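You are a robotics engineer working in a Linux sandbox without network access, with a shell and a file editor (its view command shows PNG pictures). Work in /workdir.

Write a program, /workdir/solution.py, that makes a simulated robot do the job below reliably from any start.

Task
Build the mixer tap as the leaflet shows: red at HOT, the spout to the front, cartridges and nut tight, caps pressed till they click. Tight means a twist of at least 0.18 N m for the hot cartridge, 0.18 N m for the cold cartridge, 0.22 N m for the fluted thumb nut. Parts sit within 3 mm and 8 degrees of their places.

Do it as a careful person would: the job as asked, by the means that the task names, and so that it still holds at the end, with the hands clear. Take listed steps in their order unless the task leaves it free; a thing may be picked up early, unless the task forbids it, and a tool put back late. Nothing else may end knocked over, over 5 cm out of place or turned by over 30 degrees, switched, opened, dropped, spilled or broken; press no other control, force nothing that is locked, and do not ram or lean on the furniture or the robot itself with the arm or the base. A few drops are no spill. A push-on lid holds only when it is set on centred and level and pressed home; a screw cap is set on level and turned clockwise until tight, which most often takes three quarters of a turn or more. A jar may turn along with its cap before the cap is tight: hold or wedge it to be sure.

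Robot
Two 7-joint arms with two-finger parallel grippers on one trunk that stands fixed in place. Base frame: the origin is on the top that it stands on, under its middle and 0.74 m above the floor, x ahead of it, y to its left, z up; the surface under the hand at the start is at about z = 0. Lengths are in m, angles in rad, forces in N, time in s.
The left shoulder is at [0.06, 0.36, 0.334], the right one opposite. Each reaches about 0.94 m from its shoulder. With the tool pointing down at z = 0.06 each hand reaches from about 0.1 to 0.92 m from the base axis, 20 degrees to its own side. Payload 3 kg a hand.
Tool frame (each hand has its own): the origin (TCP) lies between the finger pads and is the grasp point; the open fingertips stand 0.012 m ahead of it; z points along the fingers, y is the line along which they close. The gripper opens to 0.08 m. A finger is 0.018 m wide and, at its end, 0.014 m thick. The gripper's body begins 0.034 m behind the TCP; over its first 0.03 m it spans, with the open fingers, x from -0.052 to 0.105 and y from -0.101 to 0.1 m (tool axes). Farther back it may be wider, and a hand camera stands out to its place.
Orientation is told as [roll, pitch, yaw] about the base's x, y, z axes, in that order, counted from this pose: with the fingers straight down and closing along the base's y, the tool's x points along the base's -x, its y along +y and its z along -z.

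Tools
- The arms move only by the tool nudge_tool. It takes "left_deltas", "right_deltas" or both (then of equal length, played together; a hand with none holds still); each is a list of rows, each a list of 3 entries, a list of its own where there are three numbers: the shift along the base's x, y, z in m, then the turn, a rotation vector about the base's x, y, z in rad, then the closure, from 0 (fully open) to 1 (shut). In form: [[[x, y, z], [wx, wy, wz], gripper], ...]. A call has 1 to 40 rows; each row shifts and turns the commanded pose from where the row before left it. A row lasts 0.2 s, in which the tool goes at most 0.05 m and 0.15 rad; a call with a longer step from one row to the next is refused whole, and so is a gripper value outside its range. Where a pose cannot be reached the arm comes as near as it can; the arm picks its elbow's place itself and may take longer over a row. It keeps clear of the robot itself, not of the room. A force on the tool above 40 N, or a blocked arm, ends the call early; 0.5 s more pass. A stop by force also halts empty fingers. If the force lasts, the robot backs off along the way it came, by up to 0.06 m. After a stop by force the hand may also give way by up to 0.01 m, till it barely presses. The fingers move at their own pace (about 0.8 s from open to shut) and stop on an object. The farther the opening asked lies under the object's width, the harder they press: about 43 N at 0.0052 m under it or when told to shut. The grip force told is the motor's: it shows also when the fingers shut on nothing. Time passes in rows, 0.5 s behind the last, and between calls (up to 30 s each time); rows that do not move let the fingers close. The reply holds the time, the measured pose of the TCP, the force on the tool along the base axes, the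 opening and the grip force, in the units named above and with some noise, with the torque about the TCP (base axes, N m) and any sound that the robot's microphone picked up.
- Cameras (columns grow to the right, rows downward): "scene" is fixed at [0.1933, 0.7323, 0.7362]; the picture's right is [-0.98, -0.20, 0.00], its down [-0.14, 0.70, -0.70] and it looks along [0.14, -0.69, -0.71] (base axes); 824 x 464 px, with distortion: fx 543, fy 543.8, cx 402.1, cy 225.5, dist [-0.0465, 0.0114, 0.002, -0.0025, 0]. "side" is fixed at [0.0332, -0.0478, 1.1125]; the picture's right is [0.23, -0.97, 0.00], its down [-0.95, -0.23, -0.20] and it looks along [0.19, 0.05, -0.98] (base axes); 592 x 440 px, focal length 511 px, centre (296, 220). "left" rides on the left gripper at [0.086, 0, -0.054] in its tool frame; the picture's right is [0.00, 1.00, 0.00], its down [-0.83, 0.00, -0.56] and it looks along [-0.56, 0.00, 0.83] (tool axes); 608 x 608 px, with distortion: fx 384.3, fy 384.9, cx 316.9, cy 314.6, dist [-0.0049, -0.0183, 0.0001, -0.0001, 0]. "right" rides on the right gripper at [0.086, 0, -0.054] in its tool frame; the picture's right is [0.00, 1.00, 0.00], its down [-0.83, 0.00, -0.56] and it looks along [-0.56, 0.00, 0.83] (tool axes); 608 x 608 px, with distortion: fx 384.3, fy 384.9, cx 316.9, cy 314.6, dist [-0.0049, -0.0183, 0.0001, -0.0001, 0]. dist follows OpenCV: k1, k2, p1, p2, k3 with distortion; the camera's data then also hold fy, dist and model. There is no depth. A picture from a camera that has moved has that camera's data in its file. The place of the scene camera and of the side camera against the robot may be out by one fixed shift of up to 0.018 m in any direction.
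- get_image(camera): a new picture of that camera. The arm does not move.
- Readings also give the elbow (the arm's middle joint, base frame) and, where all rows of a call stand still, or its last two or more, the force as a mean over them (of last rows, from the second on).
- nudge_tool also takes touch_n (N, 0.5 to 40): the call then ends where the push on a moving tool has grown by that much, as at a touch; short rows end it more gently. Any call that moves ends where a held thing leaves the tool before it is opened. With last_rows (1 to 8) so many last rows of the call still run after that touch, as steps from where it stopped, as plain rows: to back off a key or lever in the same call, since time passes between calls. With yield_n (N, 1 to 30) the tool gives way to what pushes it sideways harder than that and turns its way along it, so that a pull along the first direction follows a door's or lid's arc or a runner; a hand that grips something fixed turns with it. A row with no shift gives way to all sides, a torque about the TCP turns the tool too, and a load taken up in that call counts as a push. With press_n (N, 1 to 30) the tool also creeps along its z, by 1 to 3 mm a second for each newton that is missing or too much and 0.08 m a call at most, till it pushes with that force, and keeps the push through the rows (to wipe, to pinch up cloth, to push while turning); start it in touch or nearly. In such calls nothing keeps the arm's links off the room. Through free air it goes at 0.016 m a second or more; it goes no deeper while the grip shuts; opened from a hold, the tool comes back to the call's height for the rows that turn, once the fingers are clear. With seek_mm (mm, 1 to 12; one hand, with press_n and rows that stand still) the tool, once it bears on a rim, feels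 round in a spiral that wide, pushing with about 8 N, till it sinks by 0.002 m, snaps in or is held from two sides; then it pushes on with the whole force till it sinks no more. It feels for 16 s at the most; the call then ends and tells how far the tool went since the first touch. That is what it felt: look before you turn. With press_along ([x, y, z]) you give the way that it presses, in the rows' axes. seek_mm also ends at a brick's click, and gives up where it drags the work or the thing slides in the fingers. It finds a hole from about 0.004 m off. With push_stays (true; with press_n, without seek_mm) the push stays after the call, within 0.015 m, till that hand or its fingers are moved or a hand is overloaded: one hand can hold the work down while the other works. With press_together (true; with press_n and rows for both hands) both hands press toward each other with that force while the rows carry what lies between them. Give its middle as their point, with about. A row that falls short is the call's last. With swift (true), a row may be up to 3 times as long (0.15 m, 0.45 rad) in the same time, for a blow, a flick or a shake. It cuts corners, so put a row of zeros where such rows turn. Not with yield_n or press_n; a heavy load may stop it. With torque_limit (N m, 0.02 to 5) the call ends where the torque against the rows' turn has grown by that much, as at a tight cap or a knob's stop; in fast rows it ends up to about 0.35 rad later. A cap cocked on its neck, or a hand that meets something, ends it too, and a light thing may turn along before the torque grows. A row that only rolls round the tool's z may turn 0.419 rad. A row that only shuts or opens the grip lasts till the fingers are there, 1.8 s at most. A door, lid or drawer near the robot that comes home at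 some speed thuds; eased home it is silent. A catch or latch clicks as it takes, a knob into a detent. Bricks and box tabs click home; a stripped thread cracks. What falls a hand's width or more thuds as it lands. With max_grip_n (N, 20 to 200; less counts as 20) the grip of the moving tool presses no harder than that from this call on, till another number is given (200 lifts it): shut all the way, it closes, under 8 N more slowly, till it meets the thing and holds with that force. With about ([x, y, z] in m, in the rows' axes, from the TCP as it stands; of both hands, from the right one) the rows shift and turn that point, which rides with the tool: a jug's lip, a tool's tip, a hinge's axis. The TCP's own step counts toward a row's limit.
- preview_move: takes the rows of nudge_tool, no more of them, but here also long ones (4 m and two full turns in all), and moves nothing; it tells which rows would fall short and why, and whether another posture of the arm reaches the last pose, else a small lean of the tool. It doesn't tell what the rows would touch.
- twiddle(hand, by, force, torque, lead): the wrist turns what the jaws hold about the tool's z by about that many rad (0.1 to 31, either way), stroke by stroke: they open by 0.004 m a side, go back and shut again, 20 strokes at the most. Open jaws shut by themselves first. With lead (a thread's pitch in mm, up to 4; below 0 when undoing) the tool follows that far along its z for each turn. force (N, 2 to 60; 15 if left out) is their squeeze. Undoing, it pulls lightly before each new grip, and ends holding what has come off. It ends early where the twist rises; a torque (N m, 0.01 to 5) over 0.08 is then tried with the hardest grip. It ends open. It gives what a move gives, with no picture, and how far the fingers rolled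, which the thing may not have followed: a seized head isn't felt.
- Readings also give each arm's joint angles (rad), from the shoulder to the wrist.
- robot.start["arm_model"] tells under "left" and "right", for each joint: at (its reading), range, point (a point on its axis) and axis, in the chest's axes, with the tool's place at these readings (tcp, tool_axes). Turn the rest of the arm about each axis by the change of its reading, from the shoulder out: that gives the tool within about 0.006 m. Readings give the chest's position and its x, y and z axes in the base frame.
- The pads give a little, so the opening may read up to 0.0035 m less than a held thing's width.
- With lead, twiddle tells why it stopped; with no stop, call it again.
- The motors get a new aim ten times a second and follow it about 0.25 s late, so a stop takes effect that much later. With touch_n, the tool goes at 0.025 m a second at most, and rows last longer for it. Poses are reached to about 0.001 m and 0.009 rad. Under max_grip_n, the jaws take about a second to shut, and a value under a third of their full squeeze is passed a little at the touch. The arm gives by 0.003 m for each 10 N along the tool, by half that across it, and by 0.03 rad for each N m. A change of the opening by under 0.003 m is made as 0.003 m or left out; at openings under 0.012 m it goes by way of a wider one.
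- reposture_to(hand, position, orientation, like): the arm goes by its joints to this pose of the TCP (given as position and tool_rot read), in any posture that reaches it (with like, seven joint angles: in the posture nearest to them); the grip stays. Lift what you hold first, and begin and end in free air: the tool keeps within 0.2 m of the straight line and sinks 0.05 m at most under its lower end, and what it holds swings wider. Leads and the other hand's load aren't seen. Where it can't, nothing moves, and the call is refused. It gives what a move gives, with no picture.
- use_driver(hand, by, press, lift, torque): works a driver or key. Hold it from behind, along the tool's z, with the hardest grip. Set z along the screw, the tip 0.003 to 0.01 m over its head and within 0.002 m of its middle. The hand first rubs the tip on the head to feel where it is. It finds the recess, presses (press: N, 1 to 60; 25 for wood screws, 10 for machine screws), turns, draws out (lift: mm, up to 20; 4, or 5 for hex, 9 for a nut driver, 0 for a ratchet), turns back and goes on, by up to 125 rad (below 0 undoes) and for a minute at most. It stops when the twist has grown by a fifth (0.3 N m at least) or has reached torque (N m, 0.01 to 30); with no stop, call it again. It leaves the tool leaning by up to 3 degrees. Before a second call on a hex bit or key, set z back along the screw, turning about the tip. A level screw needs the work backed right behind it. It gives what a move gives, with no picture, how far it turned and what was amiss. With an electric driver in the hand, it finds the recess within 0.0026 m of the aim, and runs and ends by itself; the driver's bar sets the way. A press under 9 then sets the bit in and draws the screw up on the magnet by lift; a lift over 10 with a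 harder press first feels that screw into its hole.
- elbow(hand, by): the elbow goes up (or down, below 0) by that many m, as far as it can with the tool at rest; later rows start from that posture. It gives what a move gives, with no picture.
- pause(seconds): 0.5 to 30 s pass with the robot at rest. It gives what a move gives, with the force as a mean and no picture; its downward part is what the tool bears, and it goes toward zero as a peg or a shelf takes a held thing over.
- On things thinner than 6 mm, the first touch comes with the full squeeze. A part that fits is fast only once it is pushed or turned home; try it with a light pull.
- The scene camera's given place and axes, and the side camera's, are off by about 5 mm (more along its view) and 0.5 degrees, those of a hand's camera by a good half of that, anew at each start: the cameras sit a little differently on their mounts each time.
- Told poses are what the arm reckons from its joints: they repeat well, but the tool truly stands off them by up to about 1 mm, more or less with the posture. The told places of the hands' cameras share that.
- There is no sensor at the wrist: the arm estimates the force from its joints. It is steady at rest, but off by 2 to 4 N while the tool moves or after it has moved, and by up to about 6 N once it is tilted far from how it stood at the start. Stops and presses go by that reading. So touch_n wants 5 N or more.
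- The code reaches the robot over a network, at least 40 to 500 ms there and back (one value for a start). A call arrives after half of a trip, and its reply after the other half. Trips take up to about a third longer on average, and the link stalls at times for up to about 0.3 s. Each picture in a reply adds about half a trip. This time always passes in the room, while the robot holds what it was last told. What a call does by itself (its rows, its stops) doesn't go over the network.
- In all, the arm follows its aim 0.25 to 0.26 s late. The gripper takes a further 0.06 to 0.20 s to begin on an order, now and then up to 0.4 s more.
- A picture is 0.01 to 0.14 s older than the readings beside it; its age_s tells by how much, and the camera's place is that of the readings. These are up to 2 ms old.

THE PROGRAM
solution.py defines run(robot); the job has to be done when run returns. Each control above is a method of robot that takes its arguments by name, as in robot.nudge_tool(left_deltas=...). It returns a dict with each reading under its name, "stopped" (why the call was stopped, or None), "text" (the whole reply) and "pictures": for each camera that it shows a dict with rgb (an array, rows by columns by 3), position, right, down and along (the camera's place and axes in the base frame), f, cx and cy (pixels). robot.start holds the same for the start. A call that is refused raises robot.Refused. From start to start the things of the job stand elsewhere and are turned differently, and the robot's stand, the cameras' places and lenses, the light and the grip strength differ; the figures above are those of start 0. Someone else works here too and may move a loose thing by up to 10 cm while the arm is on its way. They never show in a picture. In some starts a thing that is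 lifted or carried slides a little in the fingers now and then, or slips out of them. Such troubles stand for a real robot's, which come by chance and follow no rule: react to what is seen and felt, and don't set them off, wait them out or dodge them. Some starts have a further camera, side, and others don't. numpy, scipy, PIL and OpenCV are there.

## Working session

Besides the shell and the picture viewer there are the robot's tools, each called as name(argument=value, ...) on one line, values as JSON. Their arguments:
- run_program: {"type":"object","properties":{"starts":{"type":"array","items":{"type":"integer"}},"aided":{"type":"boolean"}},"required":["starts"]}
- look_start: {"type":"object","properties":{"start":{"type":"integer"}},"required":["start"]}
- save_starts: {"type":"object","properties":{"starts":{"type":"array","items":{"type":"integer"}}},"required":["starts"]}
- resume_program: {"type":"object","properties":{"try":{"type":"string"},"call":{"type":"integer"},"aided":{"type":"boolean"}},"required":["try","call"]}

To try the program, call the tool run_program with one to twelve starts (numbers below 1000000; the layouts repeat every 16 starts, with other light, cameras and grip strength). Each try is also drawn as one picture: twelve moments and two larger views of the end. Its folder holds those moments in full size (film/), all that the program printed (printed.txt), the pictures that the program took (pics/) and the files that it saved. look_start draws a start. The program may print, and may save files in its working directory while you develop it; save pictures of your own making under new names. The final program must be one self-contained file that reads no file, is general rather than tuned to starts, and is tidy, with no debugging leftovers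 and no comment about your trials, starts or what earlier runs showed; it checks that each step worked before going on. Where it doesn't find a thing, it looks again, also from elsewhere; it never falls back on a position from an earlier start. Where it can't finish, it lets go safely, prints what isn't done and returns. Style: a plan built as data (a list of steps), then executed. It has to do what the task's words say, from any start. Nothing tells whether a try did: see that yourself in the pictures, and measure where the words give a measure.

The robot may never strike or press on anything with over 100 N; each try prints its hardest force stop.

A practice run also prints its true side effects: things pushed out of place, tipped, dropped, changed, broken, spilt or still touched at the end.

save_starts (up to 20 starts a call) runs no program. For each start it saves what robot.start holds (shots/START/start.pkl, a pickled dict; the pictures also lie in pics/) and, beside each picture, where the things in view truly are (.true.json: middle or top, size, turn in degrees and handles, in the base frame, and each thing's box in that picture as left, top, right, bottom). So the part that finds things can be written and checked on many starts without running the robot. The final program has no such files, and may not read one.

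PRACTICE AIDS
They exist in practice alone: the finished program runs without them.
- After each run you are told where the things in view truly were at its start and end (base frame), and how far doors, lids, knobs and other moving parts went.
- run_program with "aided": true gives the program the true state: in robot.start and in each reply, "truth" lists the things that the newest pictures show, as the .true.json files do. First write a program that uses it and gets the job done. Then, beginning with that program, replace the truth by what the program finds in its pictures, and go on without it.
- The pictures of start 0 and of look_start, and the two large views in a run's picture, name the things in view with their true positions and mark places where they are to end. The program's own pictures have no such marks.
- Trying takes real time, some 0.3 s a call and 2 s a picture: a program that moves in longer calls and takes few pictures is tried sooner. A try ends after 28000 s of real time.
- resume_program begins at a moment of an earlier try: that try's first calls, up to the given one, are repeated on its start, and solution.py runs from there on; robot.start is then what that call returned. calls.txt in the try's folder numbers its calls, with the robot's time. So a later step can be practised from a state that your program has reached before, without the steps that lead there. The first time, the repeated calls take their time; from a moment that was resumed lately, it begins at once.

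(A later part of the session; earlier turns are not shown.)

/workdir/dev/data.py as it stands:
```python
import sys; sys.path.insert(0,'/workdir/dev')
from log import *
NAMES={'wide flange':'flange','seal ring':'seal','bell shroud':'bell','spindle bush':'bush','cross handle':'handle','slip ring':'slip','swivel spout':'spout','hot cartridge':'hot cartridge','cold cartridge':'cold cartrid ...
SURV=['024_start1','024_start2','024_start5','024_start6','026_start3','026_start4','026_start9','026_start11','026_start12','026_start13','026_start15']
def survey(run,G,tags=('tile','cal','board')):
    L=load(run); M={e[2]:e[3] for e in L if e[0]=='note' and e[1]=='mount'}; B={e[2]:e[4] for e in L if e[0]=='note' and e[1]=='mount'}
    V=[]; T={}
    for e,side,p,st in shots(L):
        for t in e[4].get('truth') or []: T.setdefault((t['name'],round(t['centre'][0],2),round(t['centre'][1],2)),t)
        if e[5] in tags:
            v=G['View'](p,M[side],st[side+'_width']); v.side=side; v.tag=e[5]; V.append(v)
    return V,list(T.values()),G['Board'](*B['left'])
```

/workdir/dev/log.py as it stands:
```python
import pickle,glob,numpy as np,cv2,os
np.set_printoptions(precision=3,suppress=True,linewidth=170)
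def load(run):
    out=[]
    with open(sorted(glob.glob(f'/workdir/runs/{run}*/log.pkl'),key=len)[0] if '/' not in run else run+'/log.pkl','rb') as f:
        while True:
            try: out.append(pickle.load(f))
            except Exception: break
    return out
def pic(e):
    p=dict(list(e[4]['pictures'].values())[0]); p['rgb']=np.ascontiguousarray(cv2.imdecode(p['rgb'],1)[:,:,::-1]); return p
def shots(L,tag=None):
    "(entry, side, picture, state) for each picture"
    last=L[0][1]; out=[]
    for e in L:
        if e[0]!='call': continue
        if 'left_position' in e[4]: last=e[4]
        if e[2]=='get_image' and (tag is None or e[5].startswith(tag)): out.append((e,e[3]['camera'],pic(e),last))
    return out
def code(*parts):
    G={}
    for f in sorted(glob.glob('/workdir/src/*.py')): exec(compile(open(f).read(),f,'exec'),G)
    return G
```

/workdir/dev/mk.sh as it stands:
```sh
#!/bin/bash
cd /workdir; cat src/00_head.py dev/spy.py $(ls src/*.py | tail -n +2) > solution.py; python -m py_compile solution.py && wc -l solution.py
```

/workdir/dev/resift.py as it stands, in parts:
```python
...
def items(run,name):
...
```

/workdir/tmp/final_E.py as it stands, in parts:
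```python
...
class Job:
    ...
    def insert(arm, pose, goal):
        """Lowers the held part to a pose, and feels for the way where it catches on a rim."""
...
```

View /workdir/tmp/e180.png

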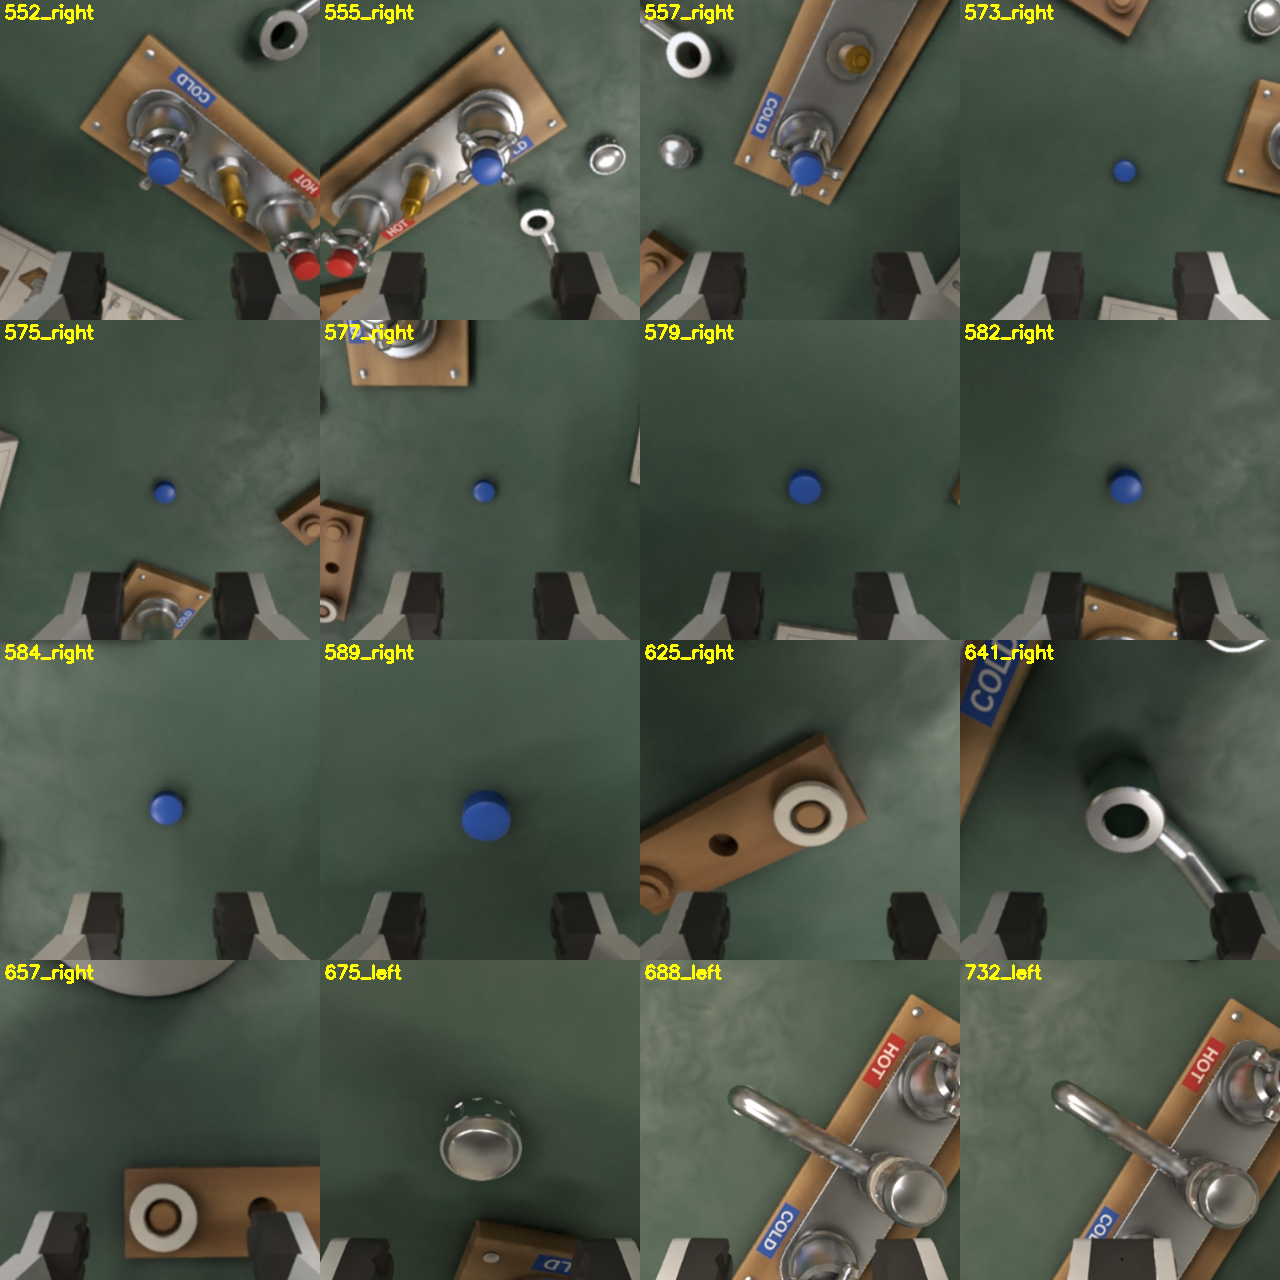

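View /workdir/runs/075_start180/film.png

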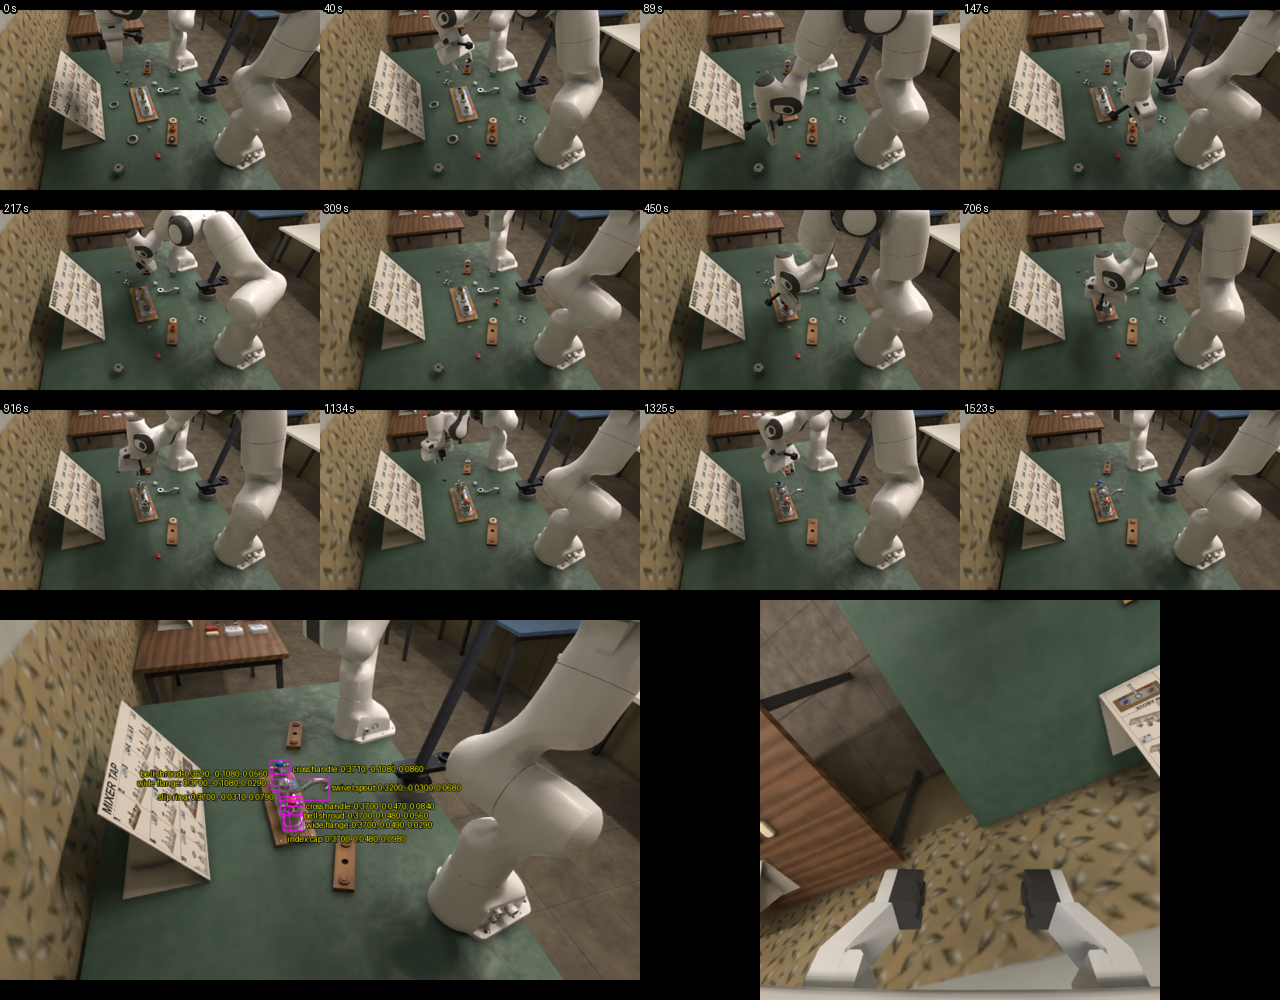

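```bash
cd /workdir && awk '$1>=360 && $1<=450 {printf "%s:%s:%s ", $1,$2,substr($4,1,3)}' runs/075_start180/calls.txt; echo; cat > tmp/q65.py <<'EOF'
import sys,glob,os; sys.path.insert(0,'/workdir/dev'); sys.path.insert(0,'/workdir')
from data import *
from collections import Counter
runs=[os.path.basename(d) for d in sorted(glob.glob('/workdir/runs/0[4567]*')) if os.path.exists(d+'/log.pkl') and int(os.path.basename(d)[:3])>=47]
H=[];C=[]
for run in runs:
    cur=[]
    for e in load(run)[1:]:
        if e[0]=='note' and e[1]=='press': cur.append((e[2],round(e[3]*1000,1),len(e[4]),e[5],e[4]))
        elif e[0]=='note' and e[1]=='step' and cur:
            (H if cur[0][0]=='handle' else C).append((run,cur)); cur=[]
for name,X in (('handle',H),('cap',C)):
    print(name,len(X),np.percentile([c[-1][1] for _,c in X],[0,5,50,95,100]),sorted(Counter((c[-1][3],c[-1][2]) for _,c in X).items()))
    for r,c in sorted(X,key=lambda x:-x[1][-1][1])[:6]: print('  ',r,[(x[3],float(x[1]),x[2]) for x in c])
    print(Counter(s for _,c in X for s in c[-1][4]).most_common(3))
EOF
OMP_NUM_THREADS=1 python tmp/q65.py
cat > solution.py <<'EOF'
def run(robot):
    print(robot.start['text'])
EOF
```

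```text
360:818.0:nud 361:821.9:rep 362:822.8:nud 363:825.9:rep 364:826.0:pre 365:830.0:nud 366:830.1:get 367:831.2:nud 368:833.4:nud 369:834.7:nud 370:835.1:pre 371:840.7:nud 372:843.6:nud 373:845.4:nud 374:846.4:nud 375:847.4:nud 376:848.2:nud 377:849.0:nud 378:850.5:nud 379:854.5:rep 380:854.5:pre 381:855.5:nud 382:858.2:nud 383:860.6:nud 384:863.0:nud 385:865.5:nud 386:867.1:nud 387:868.4:nud 388:869.6:nud 389:870.4:nud 390:871.7:nud 391:876.2:rep 392:876.2:pre 393:880.5:nud 394:880.6:get 395:881.7:nud 396:883.9:nud 397:885.1:nud 398:885.4:pre 399:888.8:nud 400:891.7:nud 401:893.3:nud 402:895.2:nud 403:896.5:nud 404:897.3:nud 405:898.1:nud 406:899.6:nud 407:901.5:rep 408:901.5:pre 409:902.5:nud 410:905.5:nud 411:908.0:nud 412:910.4:nud 413:912.7:nud 414:914.4:nud 415:915.2:nud 416:916.4:nud 417:917.2:nud 418:922.8:rep 419:924.7:nud 420:928.3:rep 421:928.4:pre 422:932.7:nud 423:932.8:get 424:933.9:nud 425:936.1:nud 426:937.4:nud 427:938.0:pre 428:943.4:nud 429:945.5:nud 430:947.0:nud 431:952.3:nud 432:953.5:nud 433:954.7:nud 434:955.6:nud 435:956.4:nud 436:957.9:nud 437:958.9:rep 438:959.0:pre 439:960.0:nud 440:963.5:nud 441:965.9:nud 442:968.3:nud 443:969.9:nud 444:970.7:nud 445:971.9:nud 446:972.7:nud 447:974.9:nud 448:980.6:rep 449:980.7:pre 450:984.9:nud 
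handle 106 [76.7   76.8   77.2   77.975 78.4  ] [((14, 0), 7), ((24, 0), 64), ((27, 0), 27), ((30, 0), 8)]
   047_start47 [(6, 77.7, 0), (14, 78.4, 0)]
   053_start62 [(6, 86.3, 0), (14, 86.2, 0), (27, 78.4, 0)]
   047_start46 [(6, 85.8, 0), (14, 78.1, 0)]
   053_start59 [(6, 86.5, 0), (14, 86.6, 0), (27, 78.0, 0)]
   060_start113 [(10, 85.7, 0), (17, 84.6, 0), (24, 78.0, 0)]
   072_start154 [(10, 83.4, 0), (17, 82.1, 0), (24, 78.5, 0), (30, 78.0, 0)]
[]
cap 105 [91.1 91.2 91.7 92.9 93.8] [((6, 1), 3), ((14, 1), 9), ((17, 1), 34), ((24, 1), 29), ((27, 1), 19), ((30, 0), 8), ((36, 0), 3)]
   053_start59 [(6, 93.6, 0), (14, 93.8, 1)]
   047_start47 [(6, 93.0, 0), (14, 93.3, 1)]
   047_start50 [(6, 93.1, 0), (14, 93.1, 1)]
   053_start54 [(6, 93.0, 1)]
   047_start49 [(6, 92.9, 1)]
   047_start50 [(6, 92.9, 1)]
[('heard: snap', 94)]
```

resume_program(try="075_start180", call=562)

```text
start 180: the program ran to its end; ended at 1196 s after 0 calls; force stops 0; side effects: mx button1 is still touched; picture: runs/076_start180/film.png
truly, at the start (base frame, m): wide flange middle [0.468, 0.189, 0.005], turned -57.0 degrees; seal ring middle [0.296, 0.247, 0.027], turned -111.0 degrees; bell shroud middle [0.546, 0.327, 0.022], turned -167.0 degrees; spindle bush middle [0.377, 0.143, 0.006], turned 14.0 degrees; cross handle middle [0.106, 0.161, 0.007], turned 90.0 degrees; slip ring middle [0.258, 0.146, 0.027], turned -111.0 degrees; wide flange middle [0.527, -0.059, 0.005], turned 75.0 degrees; seal ring middle [0.284, -0.31, 0.027], turned -107.0 degrees; bell shroud middle [0.127, -0.237, 0.022], turned 49.0 degrees; spindle bush middle [0.411, -0.342, 0.006], turned 165.0 degrees; cross handle middle [0.427, -0.235, 0.007], turned 5.0 degrees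; slip ring middle [0.252, -0.413, 0.027], turned -107.0 degrees; swivel spout middle [0.205, -0.076, 0.023], turned -102.0 degrees; hot cartridge middle [0.277, 0.197, 0.034], turned -111.0 degrees; index cap middle [0.377, 0.302, 0.006], turned -60.0 degrees; cold cartridge middle [0.268, -0.361, 0.034], turned -107.0 degrees
truly, at the end (base frame, m): wide flange middle [0.37, 0.049, 0.029], turned 3.0 degrees; seal ring middle [0.37, 0.048, 0.049], turned -161.0 degrees; bell shroud middle [0.37, 0.048, 0.056], turned 134.0 degrees; spindle bush middle [0.37, 0.048, 0.083], turned 14.0 degrees; cross handle middle [0.37, 0.047, 0.084], turned 90.0 degrees; slip ring middle [0.258, 0.146, 0.027], turned -111.0 degrees; wide flange middle [0.37, -0.108, 0.029], turned 15.0 degrees; seal ring middle [0.37, -0.108, 0.049], turned 177.0 degrees; bell shroud middle [0.369, -0.108, 0.056], turned -17.0 degrees; spindle bush middle [0.37, -0.108, 0.083], turned -180.0 degrees; cross handle middle [0.371, -0.108, 0.086], turned 5.0 degrees; slip ring middle [0.252, -0.413, 0.027], turned -107.0 degrees; swivel spout middle [0.205, -0.076, 0.023], turned -102.0 degrees; hot cartridge middle [0.37, 0.048, 0.069], turned -70.0 degrees; index cap middle [0.37, 0.048, 0.098], turned -80.0 degrees; cold cartridge middle [0.37, -0.108, 0.069], turned -178.0 degrees
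time_s: 1195.5
left_position: [0.4261, 0.4595, 0.6539]
left_tool_rot: [-0.003, 0.0, 0.263]
left_force: [0.4, -2.4, 0.8]
left_ft_torque: [0.12, -0.15, 0.02]
left_width: 0.0133
left_grip_force: 0.1
left_joint angles: [-0.304, -0.393, 0.024, 1.63, 0.014, 1.904, -0.014]
left_elbow: [0.0179, 0.3452, 0.6581]
right_position: [0.369, -0.1074, 0.1169]
right_tool_rot: [0.004, -0.002, 2.355]
right_force: [0.0, -0.1, 4.8]
right_ft_torque: [-0.01, 0.04, -0.04]
right_width: 0.0
right_grip_force: 21.4
right_joint angles: [0.7, 0.023, -0.016, 2.73, 0.005, 0.393, -1.674]
right_elbow: [0.129, -0.3031, 0.648]
right joints allow a turn about the tool's z of: [3.665, -1.92]
chest position: [-0.0, -0.0002, 0.3339]
chest axes: [[1.0, 0.0, 0.0001], [0.0, 1.0, 0.0], [-0.0001, 0.0, 1.0]]
heard: snap
stopped in row 32 (right hand): the force on the tool changed by as much as was asked; the commanded pose now lies on the row's line, as far along as the tool got
```

```bash
cd /workdir && cp tmp/final_E.py solution.py
```

```text
(no output)
```

```bash
cd /workdir && bash dev/mk.sh && cat tmp/q32.py && cat > tmp/q66.py <<'EOF'
import sys,glob,os; sys.path.insert(0,'/workdir/dev'); sys.path.insert(0,'/workdir')
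from data import *
from collections import Counter
runs=[os.path.basename(d) for d in sorted(glob.glob('/workdir/runs/0[4567]*')) if os.path.exists(d+'/log.pkl') and int(os.path.basename(d)[:3])>=47]
tot=Counter()
for run in runs:
    step=None; n=Counter(); cap=None
    for e in load(run)[1:]:
        if e[0]=='note' and e[1]=='step':
            step=e[2]
            cap=step if ' cap ' in step else cap if step.startswith('press') else None
            if cap: n[cap]+=0
        elif e[0]=='call' and cap:
            t=[x for x in e if isinstance(x,dict) and 'text' in x]
            if t and 'heard: snap' in t[0]['text']: n[cap]+=1
    for k,v in n.items():
        tot[v]+=1
        if v==0: print(run,k)
print(tot)
EOF
OMP_NUM_THREADS=1 python tmp/q66.py
```

```text
2681 solution.py
import sys,re; sys.path.insert(0,'dev')
from log import *
for r in sorted(os.path.dirname(f) for p in sys.argv[1:] for f in glob.glob(f'runs/{p}*/log.pkl')):
    for e in load(r)[1:]:
        if e[0]=='call' and 'passed its limit' in e[4]['text']:
            t=e[4]['text']; print(r[5:],e[1],e[2],e[5],{k:v for k,v in e[3].items() if not k.endswith('deltas')},re.search(r'(in row \d+)?[^\n]*?limit (at \d+ N)',t[t.find('stopped'):]).group(2), re.findall(r'row \d+',t)[:1],[l for l in t.split('\n') if l.startswith('heard')])
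047_start47 set the blue cap on the cold seat
049_start47 set the blue cap on the cold seat
050_start47 set the blue cap on the cold seat
Counter({1: 106, 0: 3})
```

run_program(starts=[171])

```text
start 171: the program ran to its end; ended at 1335 s after 617 calls; force stops 0; side effects: none; picture: runs/077_start171/film.png
truly, at the start (base frame, m): wide flange middle [0.451, 0.05, 0.005], turned -172.0 degrees; seal ring middle [0.345, 0.17, 0.027], turned -97.0 degrees; bell shroud middle [0.532, 0.045, 0.022], turned -122.0 degrees; spindle bush middle [0.267, 0.075, 0.006], turned -112.0 degrees; cross handle middle [0.141, 0.162, 0.007], turned -108.0 degrees; slip ring middle [0.332, 0.063, 0.027], turned -97.0 degrees; wide flange middle [0.488, -0.039, 0.005], turned -177.0 degrees; seal ring middle [0.181, -0.249, 0.027], turned -82.0 degrees; bell shroud middle [0.204, -0.167, 0.022], turned 125.0 degrees; spindle bush middle [0.189, -0.436, 0.006], turned 29.0 degrees; cross handle middle [0.5, -0.341, 0.007], turned -113.0 degrees; slip ring middle [0.195, -0.356, 0.027], turned -82.0 degrees; swivel spout middle [0.226, -0.054, 0.023], turned 46.0 degrees; hot cartridge middle [0.338, 0.116, 0.034], turned -97.0 degrees; index cap middle [0.5, 0.159, 0.006], turned -93.0 degrees; cold cartridge middle [0.188, -0.303, 0.034], turned -82.0 degrees
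truly, at the end (base frame, m): wide flange middle [0.369, -0.209, 0.029], turned 128.0 degrees; seal ring middle [0.37, -0.052, 0.049], turned -120.0 degrees; bell shroud middle [0.369, -0.053, 0.056], turned -142.0 degrees; spindle bush middle [0.37, -0.052, 0.083], turned -134.0 degrees; cross handle middle [0.37, -0.052, 0.084], turned -90.0 degrees; slip ring middle [0.37, -0.13, 0.043], turned -147.0 degrees; wide flange middle [0.369, -0.052, 0.029], turned -178.0 degrees; seal ring middle [0.37, -0.208, 0.049], turned 151.0 degrees; bell shroud middle [0.369, -0.208, 0.056], turned 150.0 degrees; spindle bush middle [0.37, -0.208, 0.083], turned 91.0 degrees; cross handle middle [0.371, -0.208, 0.084], turned -89.0 degrees; slip ring middle [0.37, -0.13, 0.079], turned -87.0 degrees; swivel spout middle [0.32, -0.13, 0.068], turned -90.0 degrees; hot cartridge middle [0.37, -0.052, 0.069], turned -96.0 degrees; index cap middle [0.37, -0.052, 0.098], turned -73.0 degrees; cold cartridge middle [0.37, -0.208, 0.069], turned -116.0 degrees
While trying to set the seal on the cold seat: the seal slipped out of the right hand.
While trying to set the spout on the middle seat: the spout slipped out of the right hand.
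While trying to set the slip ring on the middle seat: the slip ring slipped out of the right hand.
The tap is built.
real 1051 cpu 85
```

```bash
cd /workdir && cp tmp/final_E.py solution.py; awk 'NR>1 && $1>=296 {printf "%s%s%.1f ", $1,substr($4,1,1),$2-t} {t=$2}' runs/075_start171/calls.txt; echo; python - <<'EOF'
import cv2,numpy as np,glob
fs=[f for f in sorted(glob.glob('/workdir/runs/075_start171/pics/*.png')) if not '/000_' in f]
calls=[l.split()[0] for l in open('/workdir/runs/075_start171/calls.txt') if 'get_image' in l]
print(len(fs),len(calls))
ims=[]
for f,c in zip(fs,calls):
    if int(c)<296: continue
    im=cv2.resize(cv2.imread(f)[90:510,104:524],(210,210)); cv2.putText(im,c,(4,18),0,0.6,(0,255,255),2); ims.append(im)
while len(ims)%6: ims.append(ims[0]*0)
cv2.imwrite('/workdir/tmp/e171.png',np.vstack([np.hstack(ims[i:i+6]) for i in range(0,len(ims),6)]))
EOF
python tmp/q32.py 06 07 2>&1 | grep -v "at 4[0-3] N" | cut -c1-200
```

```text
296r2.8 297p0.1 298n4.1 299g0.1 300n1.2 301n2.2 302n1.2 303p0.4 304n6.0 305n1.9 306n1.4 307n3.8 308n1.0 309n1.2 310n0.7 311n0.8 312r3.5 313n1.2 314r2.8 315p0.0 316n4.0 317g0.1 318n1.1 319n2.2 320n1.2 321p0.3 322n2.4 323n2.0 324r1.1 325g0.1 326r3.2 327g0.1 328r5.8 329g0.0 330r8.8 331g0.1 332r1.8 333g0.1 334r3.7 335g0.1 336r5.4 337n2.0 338r4.4 339p0.0 340n4.3 341g0.1 342n1.1 343n2.1 344n1.5 345p0.3 346n4.8 347n2.9 348n1.6 349n1.9 350n1.2 351n0.7 352n0.8 353n1.4 354r0.8 355p0.0 356n1.0 357n2.7 358n2.4 359n2.4 360n2.4 361n1.6 362n0.7 363n1.4 364n0.8 365n1.3 366r2.5 367p0.0 368n4.3 369g0.0 370n1.2 371n2.2 372n1.1 373p0.4 374n4.1 375n2.6 376n1.2 377n1.6 378n1.2 379n0.8 380n0.8 381n1.4 382r4.0 383p0.0 384n1.0 385n2.7 386n2.4 387n2.4 388n2.4 389n1.6 390n1.6 391n0.8 392n1.2 393n0.8 394n3.0 395r2.8 396p0.0 397n4.3 398g0.0 399n1.1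 400n2.2 401n1.2 402p0.6 403n4.6 404n1.9 405n1.4 406n1.0 407n1.0 408n0.8 409n0.8 410n1.4 411r3.9 412p0.0 413n1.0 414n3.2 415n2.4 416n2.4 417n1.6 418n0.9 419n1.1 420n0.8 421n4.6 422r4.9 423p0.1 424n4.2 425g0.0 426n1.1 427n2.2 428n1.7 429n1.8 430n1.2 431r2.3 432p0.1 433n1.2 434n1.7 435n1.4 436n1.4 437n1.2 438n0.8 439n0.8 440n1.4 441r1.4 442p0.1 443n1.0 444n3.1 445n2.4 446n2.4 447n2.4 448n2.4 449n1.5 450n0.8 451n1.2 452n0.8 453n3.7 454r1.6 455p0.1 456n3.3 457g0.1 458n1.1 459n2.2 460n1.2 461p0.7 462n5.0 463n5.5 464n1.2 465n1.4 466n0.8 467n0.8 468n1.2 469r2.9 470p0.1 471n3.4 472g0.1 473n1.1 474n2.2 475n1.2 476p0.3 477n5.0 478n6.4 479n0.9 480n1.2 481n0.8 482n0.8 483n4.6 484r2.3 485r1.4 486p0.1 487n3.2 488g0.1 489n1.0 490n2.2 491n1.0 492p0.5 493n4.8 494n3.3 495n1.0 496n1.1 497n0.8 498n0.8 499r4.4 500n1.4 501r4.8 502p0.1 503n4.1 504g0.1 505n1.0 506n2.2 507n1.2 508p0.7 509n1.3 510n1.4 511r4.9 512r3.1 513g0.1 514r3.5 515g0.1 516r5.9 517g0.1 518r5.5 519g0.1 520r3.2 521g0.1 522r5.6 523g0.0 524n3.6 525r5.3 526p0.1 527n4.1 528g0.0 529n1.1 530n2.2 531n1.2 532p0.7 533n6.6 534n2.1 535n1.0 536n1.1 537n0.8 538n0.8 539r3.9 540g0.1 541r4.1 542n1.4 543r2.5 544p0.1 545n1.0 546n2.2 547t32.1 548n1.2 549n0.7 550n1.5 551r4.6 552p0.1 553n0.9 554n2.2 555t32.0 556n1.2 557n0.8 558n1.5 559r4.6 560p0.1 561n1.0 562n2.1 563t32.3 564n1.2 565n0.8 566n1.4 567r4.6 568p0.1 569n1.0 570n2.2 571t40.6 572n1.1 573n0.8 574n1.5 575r1.6 576p0.0 577n1.9 578n2.6 579n1.1 580n0.8 581n0.8 582r2.6 583g0.0 584n1.7 585r2.2 586p0.1 587n0.9 588n2.2 589t19.6 590n1.2 591n0.8 592r3.5 593g0.0 594n1.5 595r2.2 596p0.1 597n1.0 598n2.1 599t16.8 600n1.2 601n0.8 602n1.7 603r1.5 604p0.1 605n1.8 606n2.6 607n1.0 608n0.7 609n0.8 610r2.6 611g0.1 612r2.9 
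67 67
063_start64 343 nudge_tool carry handle {} at 46 N ['row 1'] []
072_start151 432 nudge_tool carry seal {} at 44 N ['row 3'] []
072_start151 434 nudge_tool carry seal {} at 47 N ['row 3'] []
```

View /workdir/tmp/e171.png

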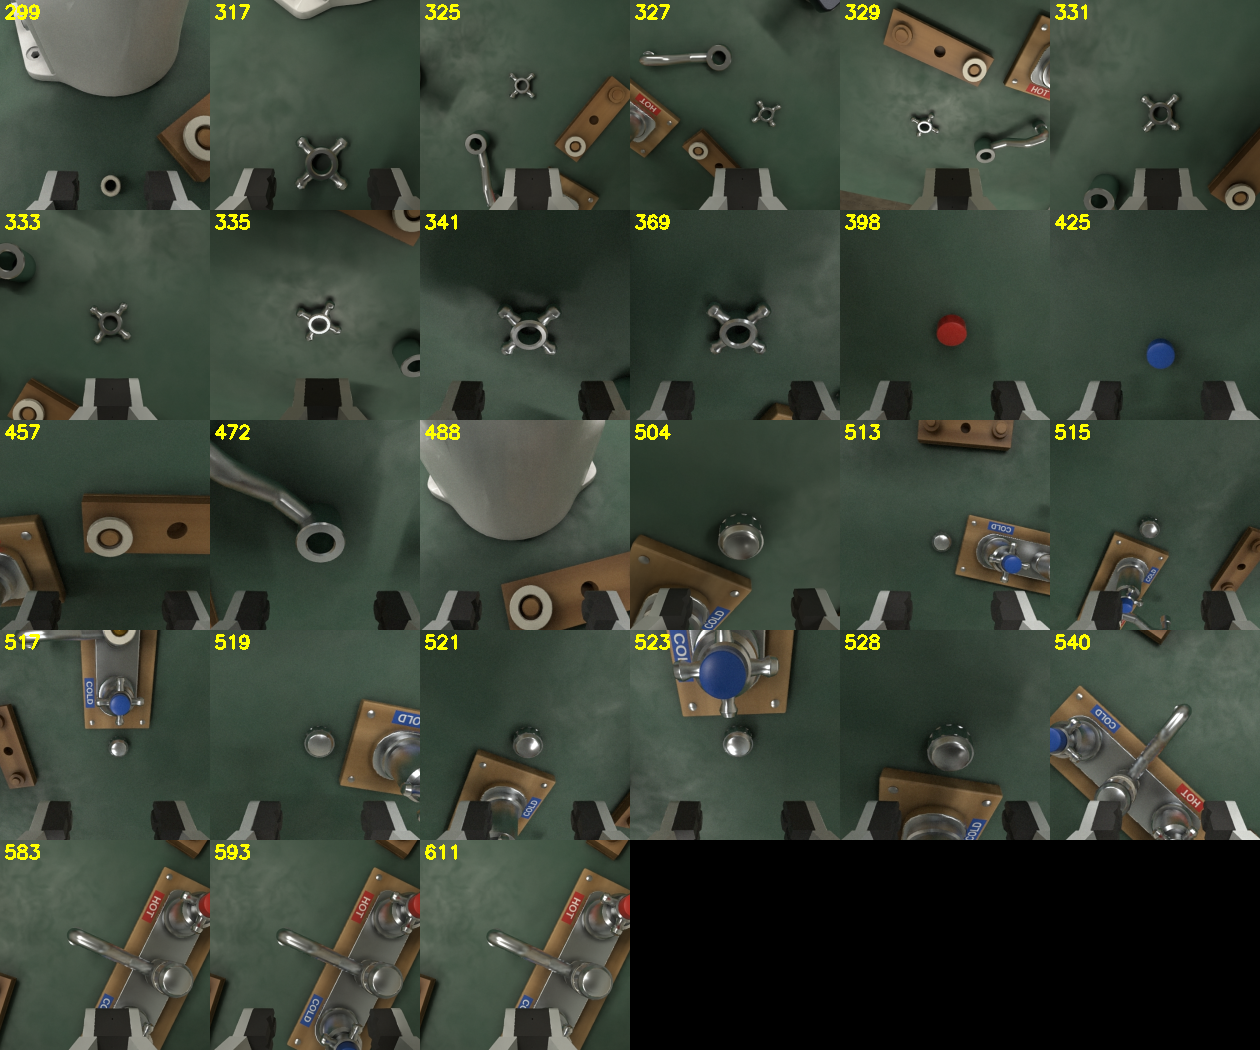

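```bash
cd /workdir && awk 'NR>1 && $1>=45 && $1<296 {printf "%s%s%.1f ", $1,substr($4,1,1),$2-t} {t=$2}' runs/075_start171/calls.txt; echo; cat > solution.py <<'EOF'
def run(robot):
    print(robot.start['text'])
EOF
```

```text
45g0.0 46r7.8 47g0.1 48r2.2 49g0.0 50r2.6 51g0.1 52r1.8 53g0.0 54r2.2 55r2.8 56g0.1 57r2.5 58g0.1 59r2.9 60g0.1 61r2.1 62g0.1 63n4.4 64r2.2 65p0.0 66n4.3 67g0.0 68n1.1 69n2.2 70n1.7 71p0.4 72n2.8 73n4.0 74n1.5 75n1.2 76n0.8 77n0.9 78n3.0 79r2.9 80p0.1 81n4.2 82g0.1 83n1.0 84n2.2 85n1.7 86p0.6 87n5.5 88n2.2 89n3.6 90n1.4 91n1.2 92n0.8 93n1.7 94n2.4 95r3.9 96p0.0 97n3.4 98g0.0 99n1.1 100n2.2 101n1.8 102p0.5 103n4.4 104n1.8 105n0.9 106n1.2 107n0.8 108n1.0 109n1.1 110r3.0 111p0.0 112n1.4 113n2.2 114n1.6 115n1.0 116n1.2 117n0.8 118n0.9 119n1.4 120r7.1 121p0.1 122n1.5 123n2.2 124n1.8 125n1.0 126n1.2 127g0.1 128n0.8 129n1.0 130n5.1 131r2.8 132p0.0 133n3.3 134g0.0 135n1.1 136n2.2 137n1.8 138p0.4 139n4.5 140n1.7 141n1.2 142n1.4 143n1.2 144n0.8 145n1.0 146n1.0 147r2.0 148p0.1 149n1.4 150n2.2 151n1.6 152n1.1 153n1.2 154n0.8 155n1.0 156n1.3 157r3.0 158p0.0 159n1.4 160n2.3 161n1.8 162n1.4 163n1.1 164g0.1 165n0.9 166n1.0 167n1.4 168r5.9 169p0.1 170n3.5 171g0.1 172n0.8 173n3.0 174n1.7 175p0.5 176n3.4 177n2.1 178n1.0 179n1.0 180n0.8 181n0.7 182n1.6 183r1.3 184p0.0 185n1.2 186n2.2 187t31.5 188n1.2 189n0.8 190n1.5 191r5.1 192p0.0 193n1.4 194n2.2 195t38.5 196n1.2 197n0.8 198n1.6 199r5.6 200p0.0 201n2.1 202n2.7 203n1.0 204n0.8 205n0.7 206n2.2 207r5.0 208p0.0 209n3.4 210g0.1 211n0.8 212n3.0 213n1.2 214p0.4 215n4.8 216n2.0 217n1.4 218n1.2 219n0.8 220n0.7 221r3.2 222n1.2 223r2.6 224p0.1 225n1.2 226n2.2 227t31.1 228n1.2 229n0.7 230n1.5 231r4.6 232p0.1 233n1.4 234n2.2 235t38.8 236n1.2 237n0.8 238n1.4 239r3.6 240p0.3 241n2.0 242n2.8 243n1.2 244n0.8 245n0.7 246n2.0 247r5.7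 248p0.1 249n3.1 250g0.1 251n1.1 252n2.2 253n1.7 254p0.5 255n4.0 256n6.2 257n3.0 258n0.9 259n1.2 260n0.8 261n0.8 262n1.7 263r5.7 264p0.1 265n3.2 266g0.0 267n1.1 268n2.2 269n1.7 270p0.5 271n4.0 272n7.9 273n1.0 274n1.2 275n0.8 276n0.8 277n3.0 278r2.5 279p0.1 280n4.2 281g0.1 282n1.0 283n2.2 284n1.2 285p0.6 286n3.6 287n1.9 288n1.4 289n3.7 290n1.2 291n1.2 292n0.8 293n0.8 294r7.0 295n1.3 
```

resume_program(try="075_start171", call=509)

```text
start 171: the program ran to its end; ended at 1021 s after 0 calls; force stops 2, the hardest at 75 N; side effects: none; picture: runs/078_start171/film.png
truly, at the start (base frame, m): wide flange middle [0.451, 0.05, 0.005], turned -172.0 degrees; seal ring middle [0.345, 0.17, 0.027], turned -97.0 degrees; bell shroud middle [0.532, 0.045, 0.022], turned -122.0 degrees; spindle bush middle [0.267, 0.075, 0.006], turned -112.0 degrees; cross handle middle [0.141, 0.162, 0.007], turned -108.0 degrees; slip ring middle [0.332, 0.063, 0.027], turned -97.0 degrees; wide flange middle [0.488, -0.039, 0.005], turned -177.0 degrees; seal ring middle [0.181, -0.249, 0.027], turned -82.0 degrees; bell shroud middle [0.204, -0.167, 0.022], turned 125.0 degrees; spindle bush middle [0.189, -0.436, 0.006], turned 29.0 degrees; cross handle middle [0.5, -0.341, 0.007], turned -113.0 degrees; slip ring middle [0.195, -0.356, 0.027], turned -82.0 degrees; swivel spout middle [0.226, -0.054, 0.023], turned 46.0 degrees; hot cartridge middle [0.338, 0.116, 0.034], turned -97.0 degrees; index cap middle [0.5, 0.159, 0.006], turned -93.0 degrees; cold cartridge middle [0.188, -0.303, 0.034], turned -82.0 degrees
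truly, at the end (base frame, m): wide flange middle [0.369, -0.208, 0.029], turned -172.0 degrees; seal ring middle [0.37, -0.052, 0.049], turned -81.0 degrees; bell shroud middle [0.369, -0.052, 0.056], turned -162.0 degrees; spindle bush middle [0.37, -0.052, 0.083], turned -132.0 degrees; cross handle middle [0.371, -0.051, 0.084], turned -90.0 degrees; slip ring middle [0.37, -0.13, 0.043], turned -120.0 degrees; wide flange middle [0.369, -0.052, 0.029], turned -177.0 degrees; seal ring middle [0.37, -0.208, 0.049], turned -100.0 degrees; bell shroud middle [0.37, -0.209, 0.056], turned 145.0 degrees; spindle bush middle [0.37, -0.208, 0.083], turned 91.0 degrees; cross handle middle [0.371, -0.208, 0.084], turned -90.0 degrees; slip ring middle [0.369, -0.13, 0.08], turned -81.0 degrees; swivel spout middle [0.32, -0.133, 0.066], turned -86.0 degrees; hot cartridge middle [0.37, -0.052, 0.069], turned -95.0 degrees; index cap middle [0.37, -0.052, 0.098], turned -73.0 degrees; cold cartridge middle [0.37, -0.208, 0.069], turned -114.0 degrees
time_s: 1020.8
left_position: [0.3567, -0.2933, 0.0857]
left_tool_rot: [0.001, 0.002, 2.094]
left_force: [0.7, 1.2, -0.2]
left_ft_torque: [-0.34, -0.16, 0.01]
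left_width: 0.0
left_grip_force: 29.2
left_joint angles: [1.159, 0.826, -0.017, 1.477, 0.017, 0.836, -3.054]
left_elbow: [0.1768, 0.0958, 0.4878]
right_position: [0.3324, -0.6255, 0.6533]
right_tool_rot: [0.004, -0.001, -0.778]
right_force: [-0.3, 1.5, -1.3]
right_ft_torque: [-0.02, 0.05, -0.05]
right_width: 0.0419
right_grip_force: 0.0
right_joint angles: [-0.777, -0.393, 0.002, 1.632, 0.003, 1.899, 0.003]
right_elbow: [0.0279, -0.3292, 0.6578]
left joints allow a turn about the tool's z of: [0.873, -3.491]
chest position: [0.0001, -0.0002, 0.334]
chest axes: [[1.0, -0.0001, 0.0], [0.0001, 1.0, 0.0], [0.0, 0.0, 1.0]]
stops so far: 2, the hardest at 75 N
stopped in row 5 (left hand): the held thing left the tool; the commanded pose is now the measured one
```

```bash
cd /workdir && cp tmp/final_E.py solution.py
```

```text
(no output)
```

```bash
cd /workdir && cat > solution.py <<'EOF'
def run(robot):
    print(robot.start['text'])
EOF
```

```text
(no output)
```

resume_program(try="075_start171", call=322)

```text
start 171: the program ran to its end; ended at 689 s after 0 calls; force stops 0; side effects: none; picture: runs/079_start171/film.png
truly, at the start (base frame, m): wide flange middle [0.451, 0.05, 0.005], turned -172.0 degrees; seal ring middle [0.345, 0.17, 0.027], turned -97.0 degrees; bell shroud middle [0.532, 0.045, 0.022], turned -122.0 degrees; spindle bush middle [0.267, 0.075, 0.006], turned -112.0 degrees; cross handle middle [0.141, 0.162, 0.007], turned -108.0 degrees; slip ring middle [0.332, 0.063, 0.027], turned -97.0 degrees; wide flange middle [0.488, -0.039, 0.005], turned -177.0 degrees; seal ring middle [0.181, -0.249, 0.027], turned -82.0 degrees; bell shroud middle [0.204, -0.167, 0.022], turned 125.0 degrees; spindle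 bush middle [0.189, -0.436, 0.006], turned 29.0 degrees; cross handle middle [0.5, -0.341, 0.007], turned -113.0 degrees; slip ring middle [0.195, -0.356, 0.027], turned -82.0 degrees; swivel spout middle [0.226, -0.054, 0.023], turned 46.0 degrees; hot cartridge middle [0.338, 0.116, 0.034], turned -97.0 degrees; index cap middle [0.5, 0.159, 0.006], turned -93.0 degrees; cold cartridge middle [0.188, -0.303, 0.034], turned -82.0 degrees
truly, at the end (base frame, m): wide flange middle [0.369, -0.208, 0.029], turned -172.0 degrees; seal ring middle [0.37, -0.052, 0.049], turned -81.0 degrees; bell shroud middle [0.369, -0.052, 0.056], turned -162.0 degrees; spindle bush middle [0.37, -0.052, 0.083], turned -132.0 degrees; cross handle middle [0.204, 0.102, 0.007], turned -103.0 degrees; slip ring middle [0.332, 0.063, 0.027], turned -97.0 degrees; wide flange middle [0.369, -0.052, 0.029], turned -177.0 degrees; seal ring middle [0.37, -0.208, 0.049], turned -100.0 degrees; bell shroud middle [0.369, -0.208, 0.056], turned 145.0 degrees; spindle bush middle [0.37, -0.208, 0.083], turned 89.0 degrees; cross handle middle [0.5, -0.341, 0.007], turned -113.0 degrees; slip ring middle [0.195, -0.356, 0.027], turned -82.0 degrees; swivel spout middle [0.226, -0.054, 0.023], turned 46.0 degrees; hot cartridge middle [0.37, -0.052, 0.069], turned -95.0 degrees; index cap middle [0.5, 0.159, 0.006], turned -93.0 degrees; cold cartridge middle [0.37, -0.208, 0.069], turned -114.0 degrees
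time_s: 688.8
left_position: [0.2392, 0.0698, 0.0321]
left_tool_rot: [-0.004, 0.655, -0.965]
left_force: [1.1, -0.6, -2.5]
left_ft_torque: [-0.08, 0.17, 0.03]
left_width: 0.0
left_grip_force: 29.2
left_joint angles: [1.004, 0.412, 0.002, 2.421, 0.035, 0.963, 0.012]
left_elbow: [0.1678, 0.1888, 0.5908]
right_position: [0.3326, -0.6255, 0.6536]
right_tool_rot: [0.002, 0.002, -0.777]
right_force: [-1.1, -0.8, -2.0]
right_ft_torque: [0.05, -0.04, -0.04]
right_width: 0.0231
right_grip_force: 0.0
right_joint angles: [-0.782, -0.387, 0.005, 1.628, 0.005, 1.904, 0.0]
right_elbow: [0.0299, -0.3292, 0.6578]
left joints allow a turn about the tool's z of: [4.363, -2.618]
chest position: [0.0001, -0.0001, 0.334]
chest axes: [[1.0, 0.0, 0.0], [0.0, 1.0, 0.0], [0.0, 0.0, 1.0]]
stopped in row 10 (left hand): the held thing left the tool; the commanded pose is now the measured one
```

```bash
cd /workdir && cp tmp/final_E.py solution.py
```

```text
(no output)
```

```bash
cd /workdir && cat > solution.py <<'EOF'
def run(robot):
    print('\n'.join(l for l in robot.start['text'].splitlines() if not any(w in l for w in ('joint', 'elbow', 'chest', 'torque'))))
EOF
cp solution.py tmp/echo.py; python dev/notes.py 077_start171 | grep -n -i "plan\|high" | tail -12 | cut -c1-220
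```

```text
27:290 plan bush left [267, 75, 14] yaw -3.4 lean 0 
29:306 plan bush right [193, -438, 16] yaw -0.5 lean 0.92 
31:324 plan handle left [141, 159, 20] yaw -1.1 lean 0.65 
33:354 plan handle right [498, -340, 14] yaw -4.3 lean 0 
35:384 plan red cap right [500, 158, 14] yaw -5.0 lean 0 
37:411 plan blue cap right [315, -447, 16] yaw -0.3 lean 0.35 
38:419 high blue cap
40:444 plan slip ring right [331, 63, 36] yaw -0.1 lean 0 
42:461 plan spout right [189, -19, 34] yaw -4.7 lean 0 
45:484 plan spout right [205, -26, 34] yaw -4.9 lean 0 
47:501 plan slip ring right [198, -359, 38] yaw -0.1 lean 0.92 
54:555 plan nut left [354, -304, 17] yaw -4.2 lean 0 
```

resume_program(try="075_start171", call=389)

```text
start 171: the program ran to its end; ended at 817 s after 0 calls; force stops 0; side effects: mx handle0 is still touched; mx handle1 is still touched; picture: runs/080_start171/film.png
truly, at the start (base frame, m): wide flange middle [0.451, 0.05, 0.005], turned -172.0 degrees; seal ring middle [0.345, 0.17, 0.027], turned -97.0 degrees; bell shroud middle [0.532, 0.045, 0.022], turned -122.0 degrees; spindle bush middle [0.267, 0.075, 0.006], turned -112.0 degrees; cross handle middle [0.141, 0.162, 0.007], turned -108.0 degrees; slip ring middle [0.332, 0.063, 0.027], turned -97.0 degrees; wide flange middle [0.488, -0.039, 0.005], turned -177.0 degrees; seal ring middle [0.181, -0.249, 0.027], turned -82.0 degrees; bell shroud middle [0.204, -0.167, 0.022], turned 125.0 degrees; spindle bush middle [0.189, -0.436, 0.006], turned 29.0 degrees; cross handle middle [0.5, -0.341, 0.007], turned -113.0 degrees; slip ring middle [0.195, -0.356, 0.027], turned -82.0 degrees; swivel spout middle [0.226, -0.054, 0.023], turned 46.0 degrees; hot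 cartridge middle [0.338, 0.116, 0.034], turned -97.0 degrees; index cap middle [0.5, 0.159, 0.006], turned -93.0 degrees; cold cartridge middle [0.188, -0.303, 0.034], turned -82.0 degrees
truly, at the end (base frame, m): wide flange middle [0.369, -0.208, 0.029], turned -172.0 degrees; bell shroud middle [0.37, -0.052, 0.056], turned -162.0 degrees; spindle bush middle [0.37, -0.052, 0.083], turned -132.0 degrees; cross handle middle [0.449, 0.368, 0.641], turned -49.0 degrees; slip ring middle [0.332, 0.063, 0.027], turned -97.0 degrees; wide flange middle [0.369, -0.052, 0.029], turned -176.0 degrees; bell shroud middle [0.369, -0.208, 0.055], turned 146.0 degrees; spindle bush middle [0.37, -0.208, 0.083], turned 90.0 degrees; cross handle middle [0.371, -0.207, 0.084], turned -90.0 degrees; slip ring middle [0.195, -0.356, 0.027], turned -82.0 degrees; swivel spout middle [0.226, -0.054, 0.023], turned 46.0 degrees; hot cartridge middle [0.37, -0.052, 0.069], turned -95.0 degrees; index cap middle [0.5, 0.159, 0.006], turned -93.0 degrees; cold cartridge middle [0.37, -0.208, 0.069], turned -114.0 degrees; index cap middle [0.315, -0.447, 0.006], turned -139.0 degrees; fluted thumb nut middle [0.356, -0.305, 0.01], turned -99.0 degrees
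time_s: 816.8
left_position: [0.4402, 0.3681, 0.6537]
left_tool_rot: [-0.002, -0.002, 0.019]
left_force: [2.3, 2.2, -2.4]
left_mean force: [2.31, 2.18, -2.36]
left_width: 0.0254
left_grip_force: 37.4
right_position: [0.371, -0.2066, 0.1028]
right_tool_rot: [0.0, -0.003, 0.007]
right_force: [-1.7, 2.0, 31.0]
right_mean force: [-1.41, 2.4, 29.64]
right_width: 0.0129
right_grip_force: 0.1
```

```bash
cd /workdir && cp tmp/final_E.py solution.py
```

```text
(no output)
```

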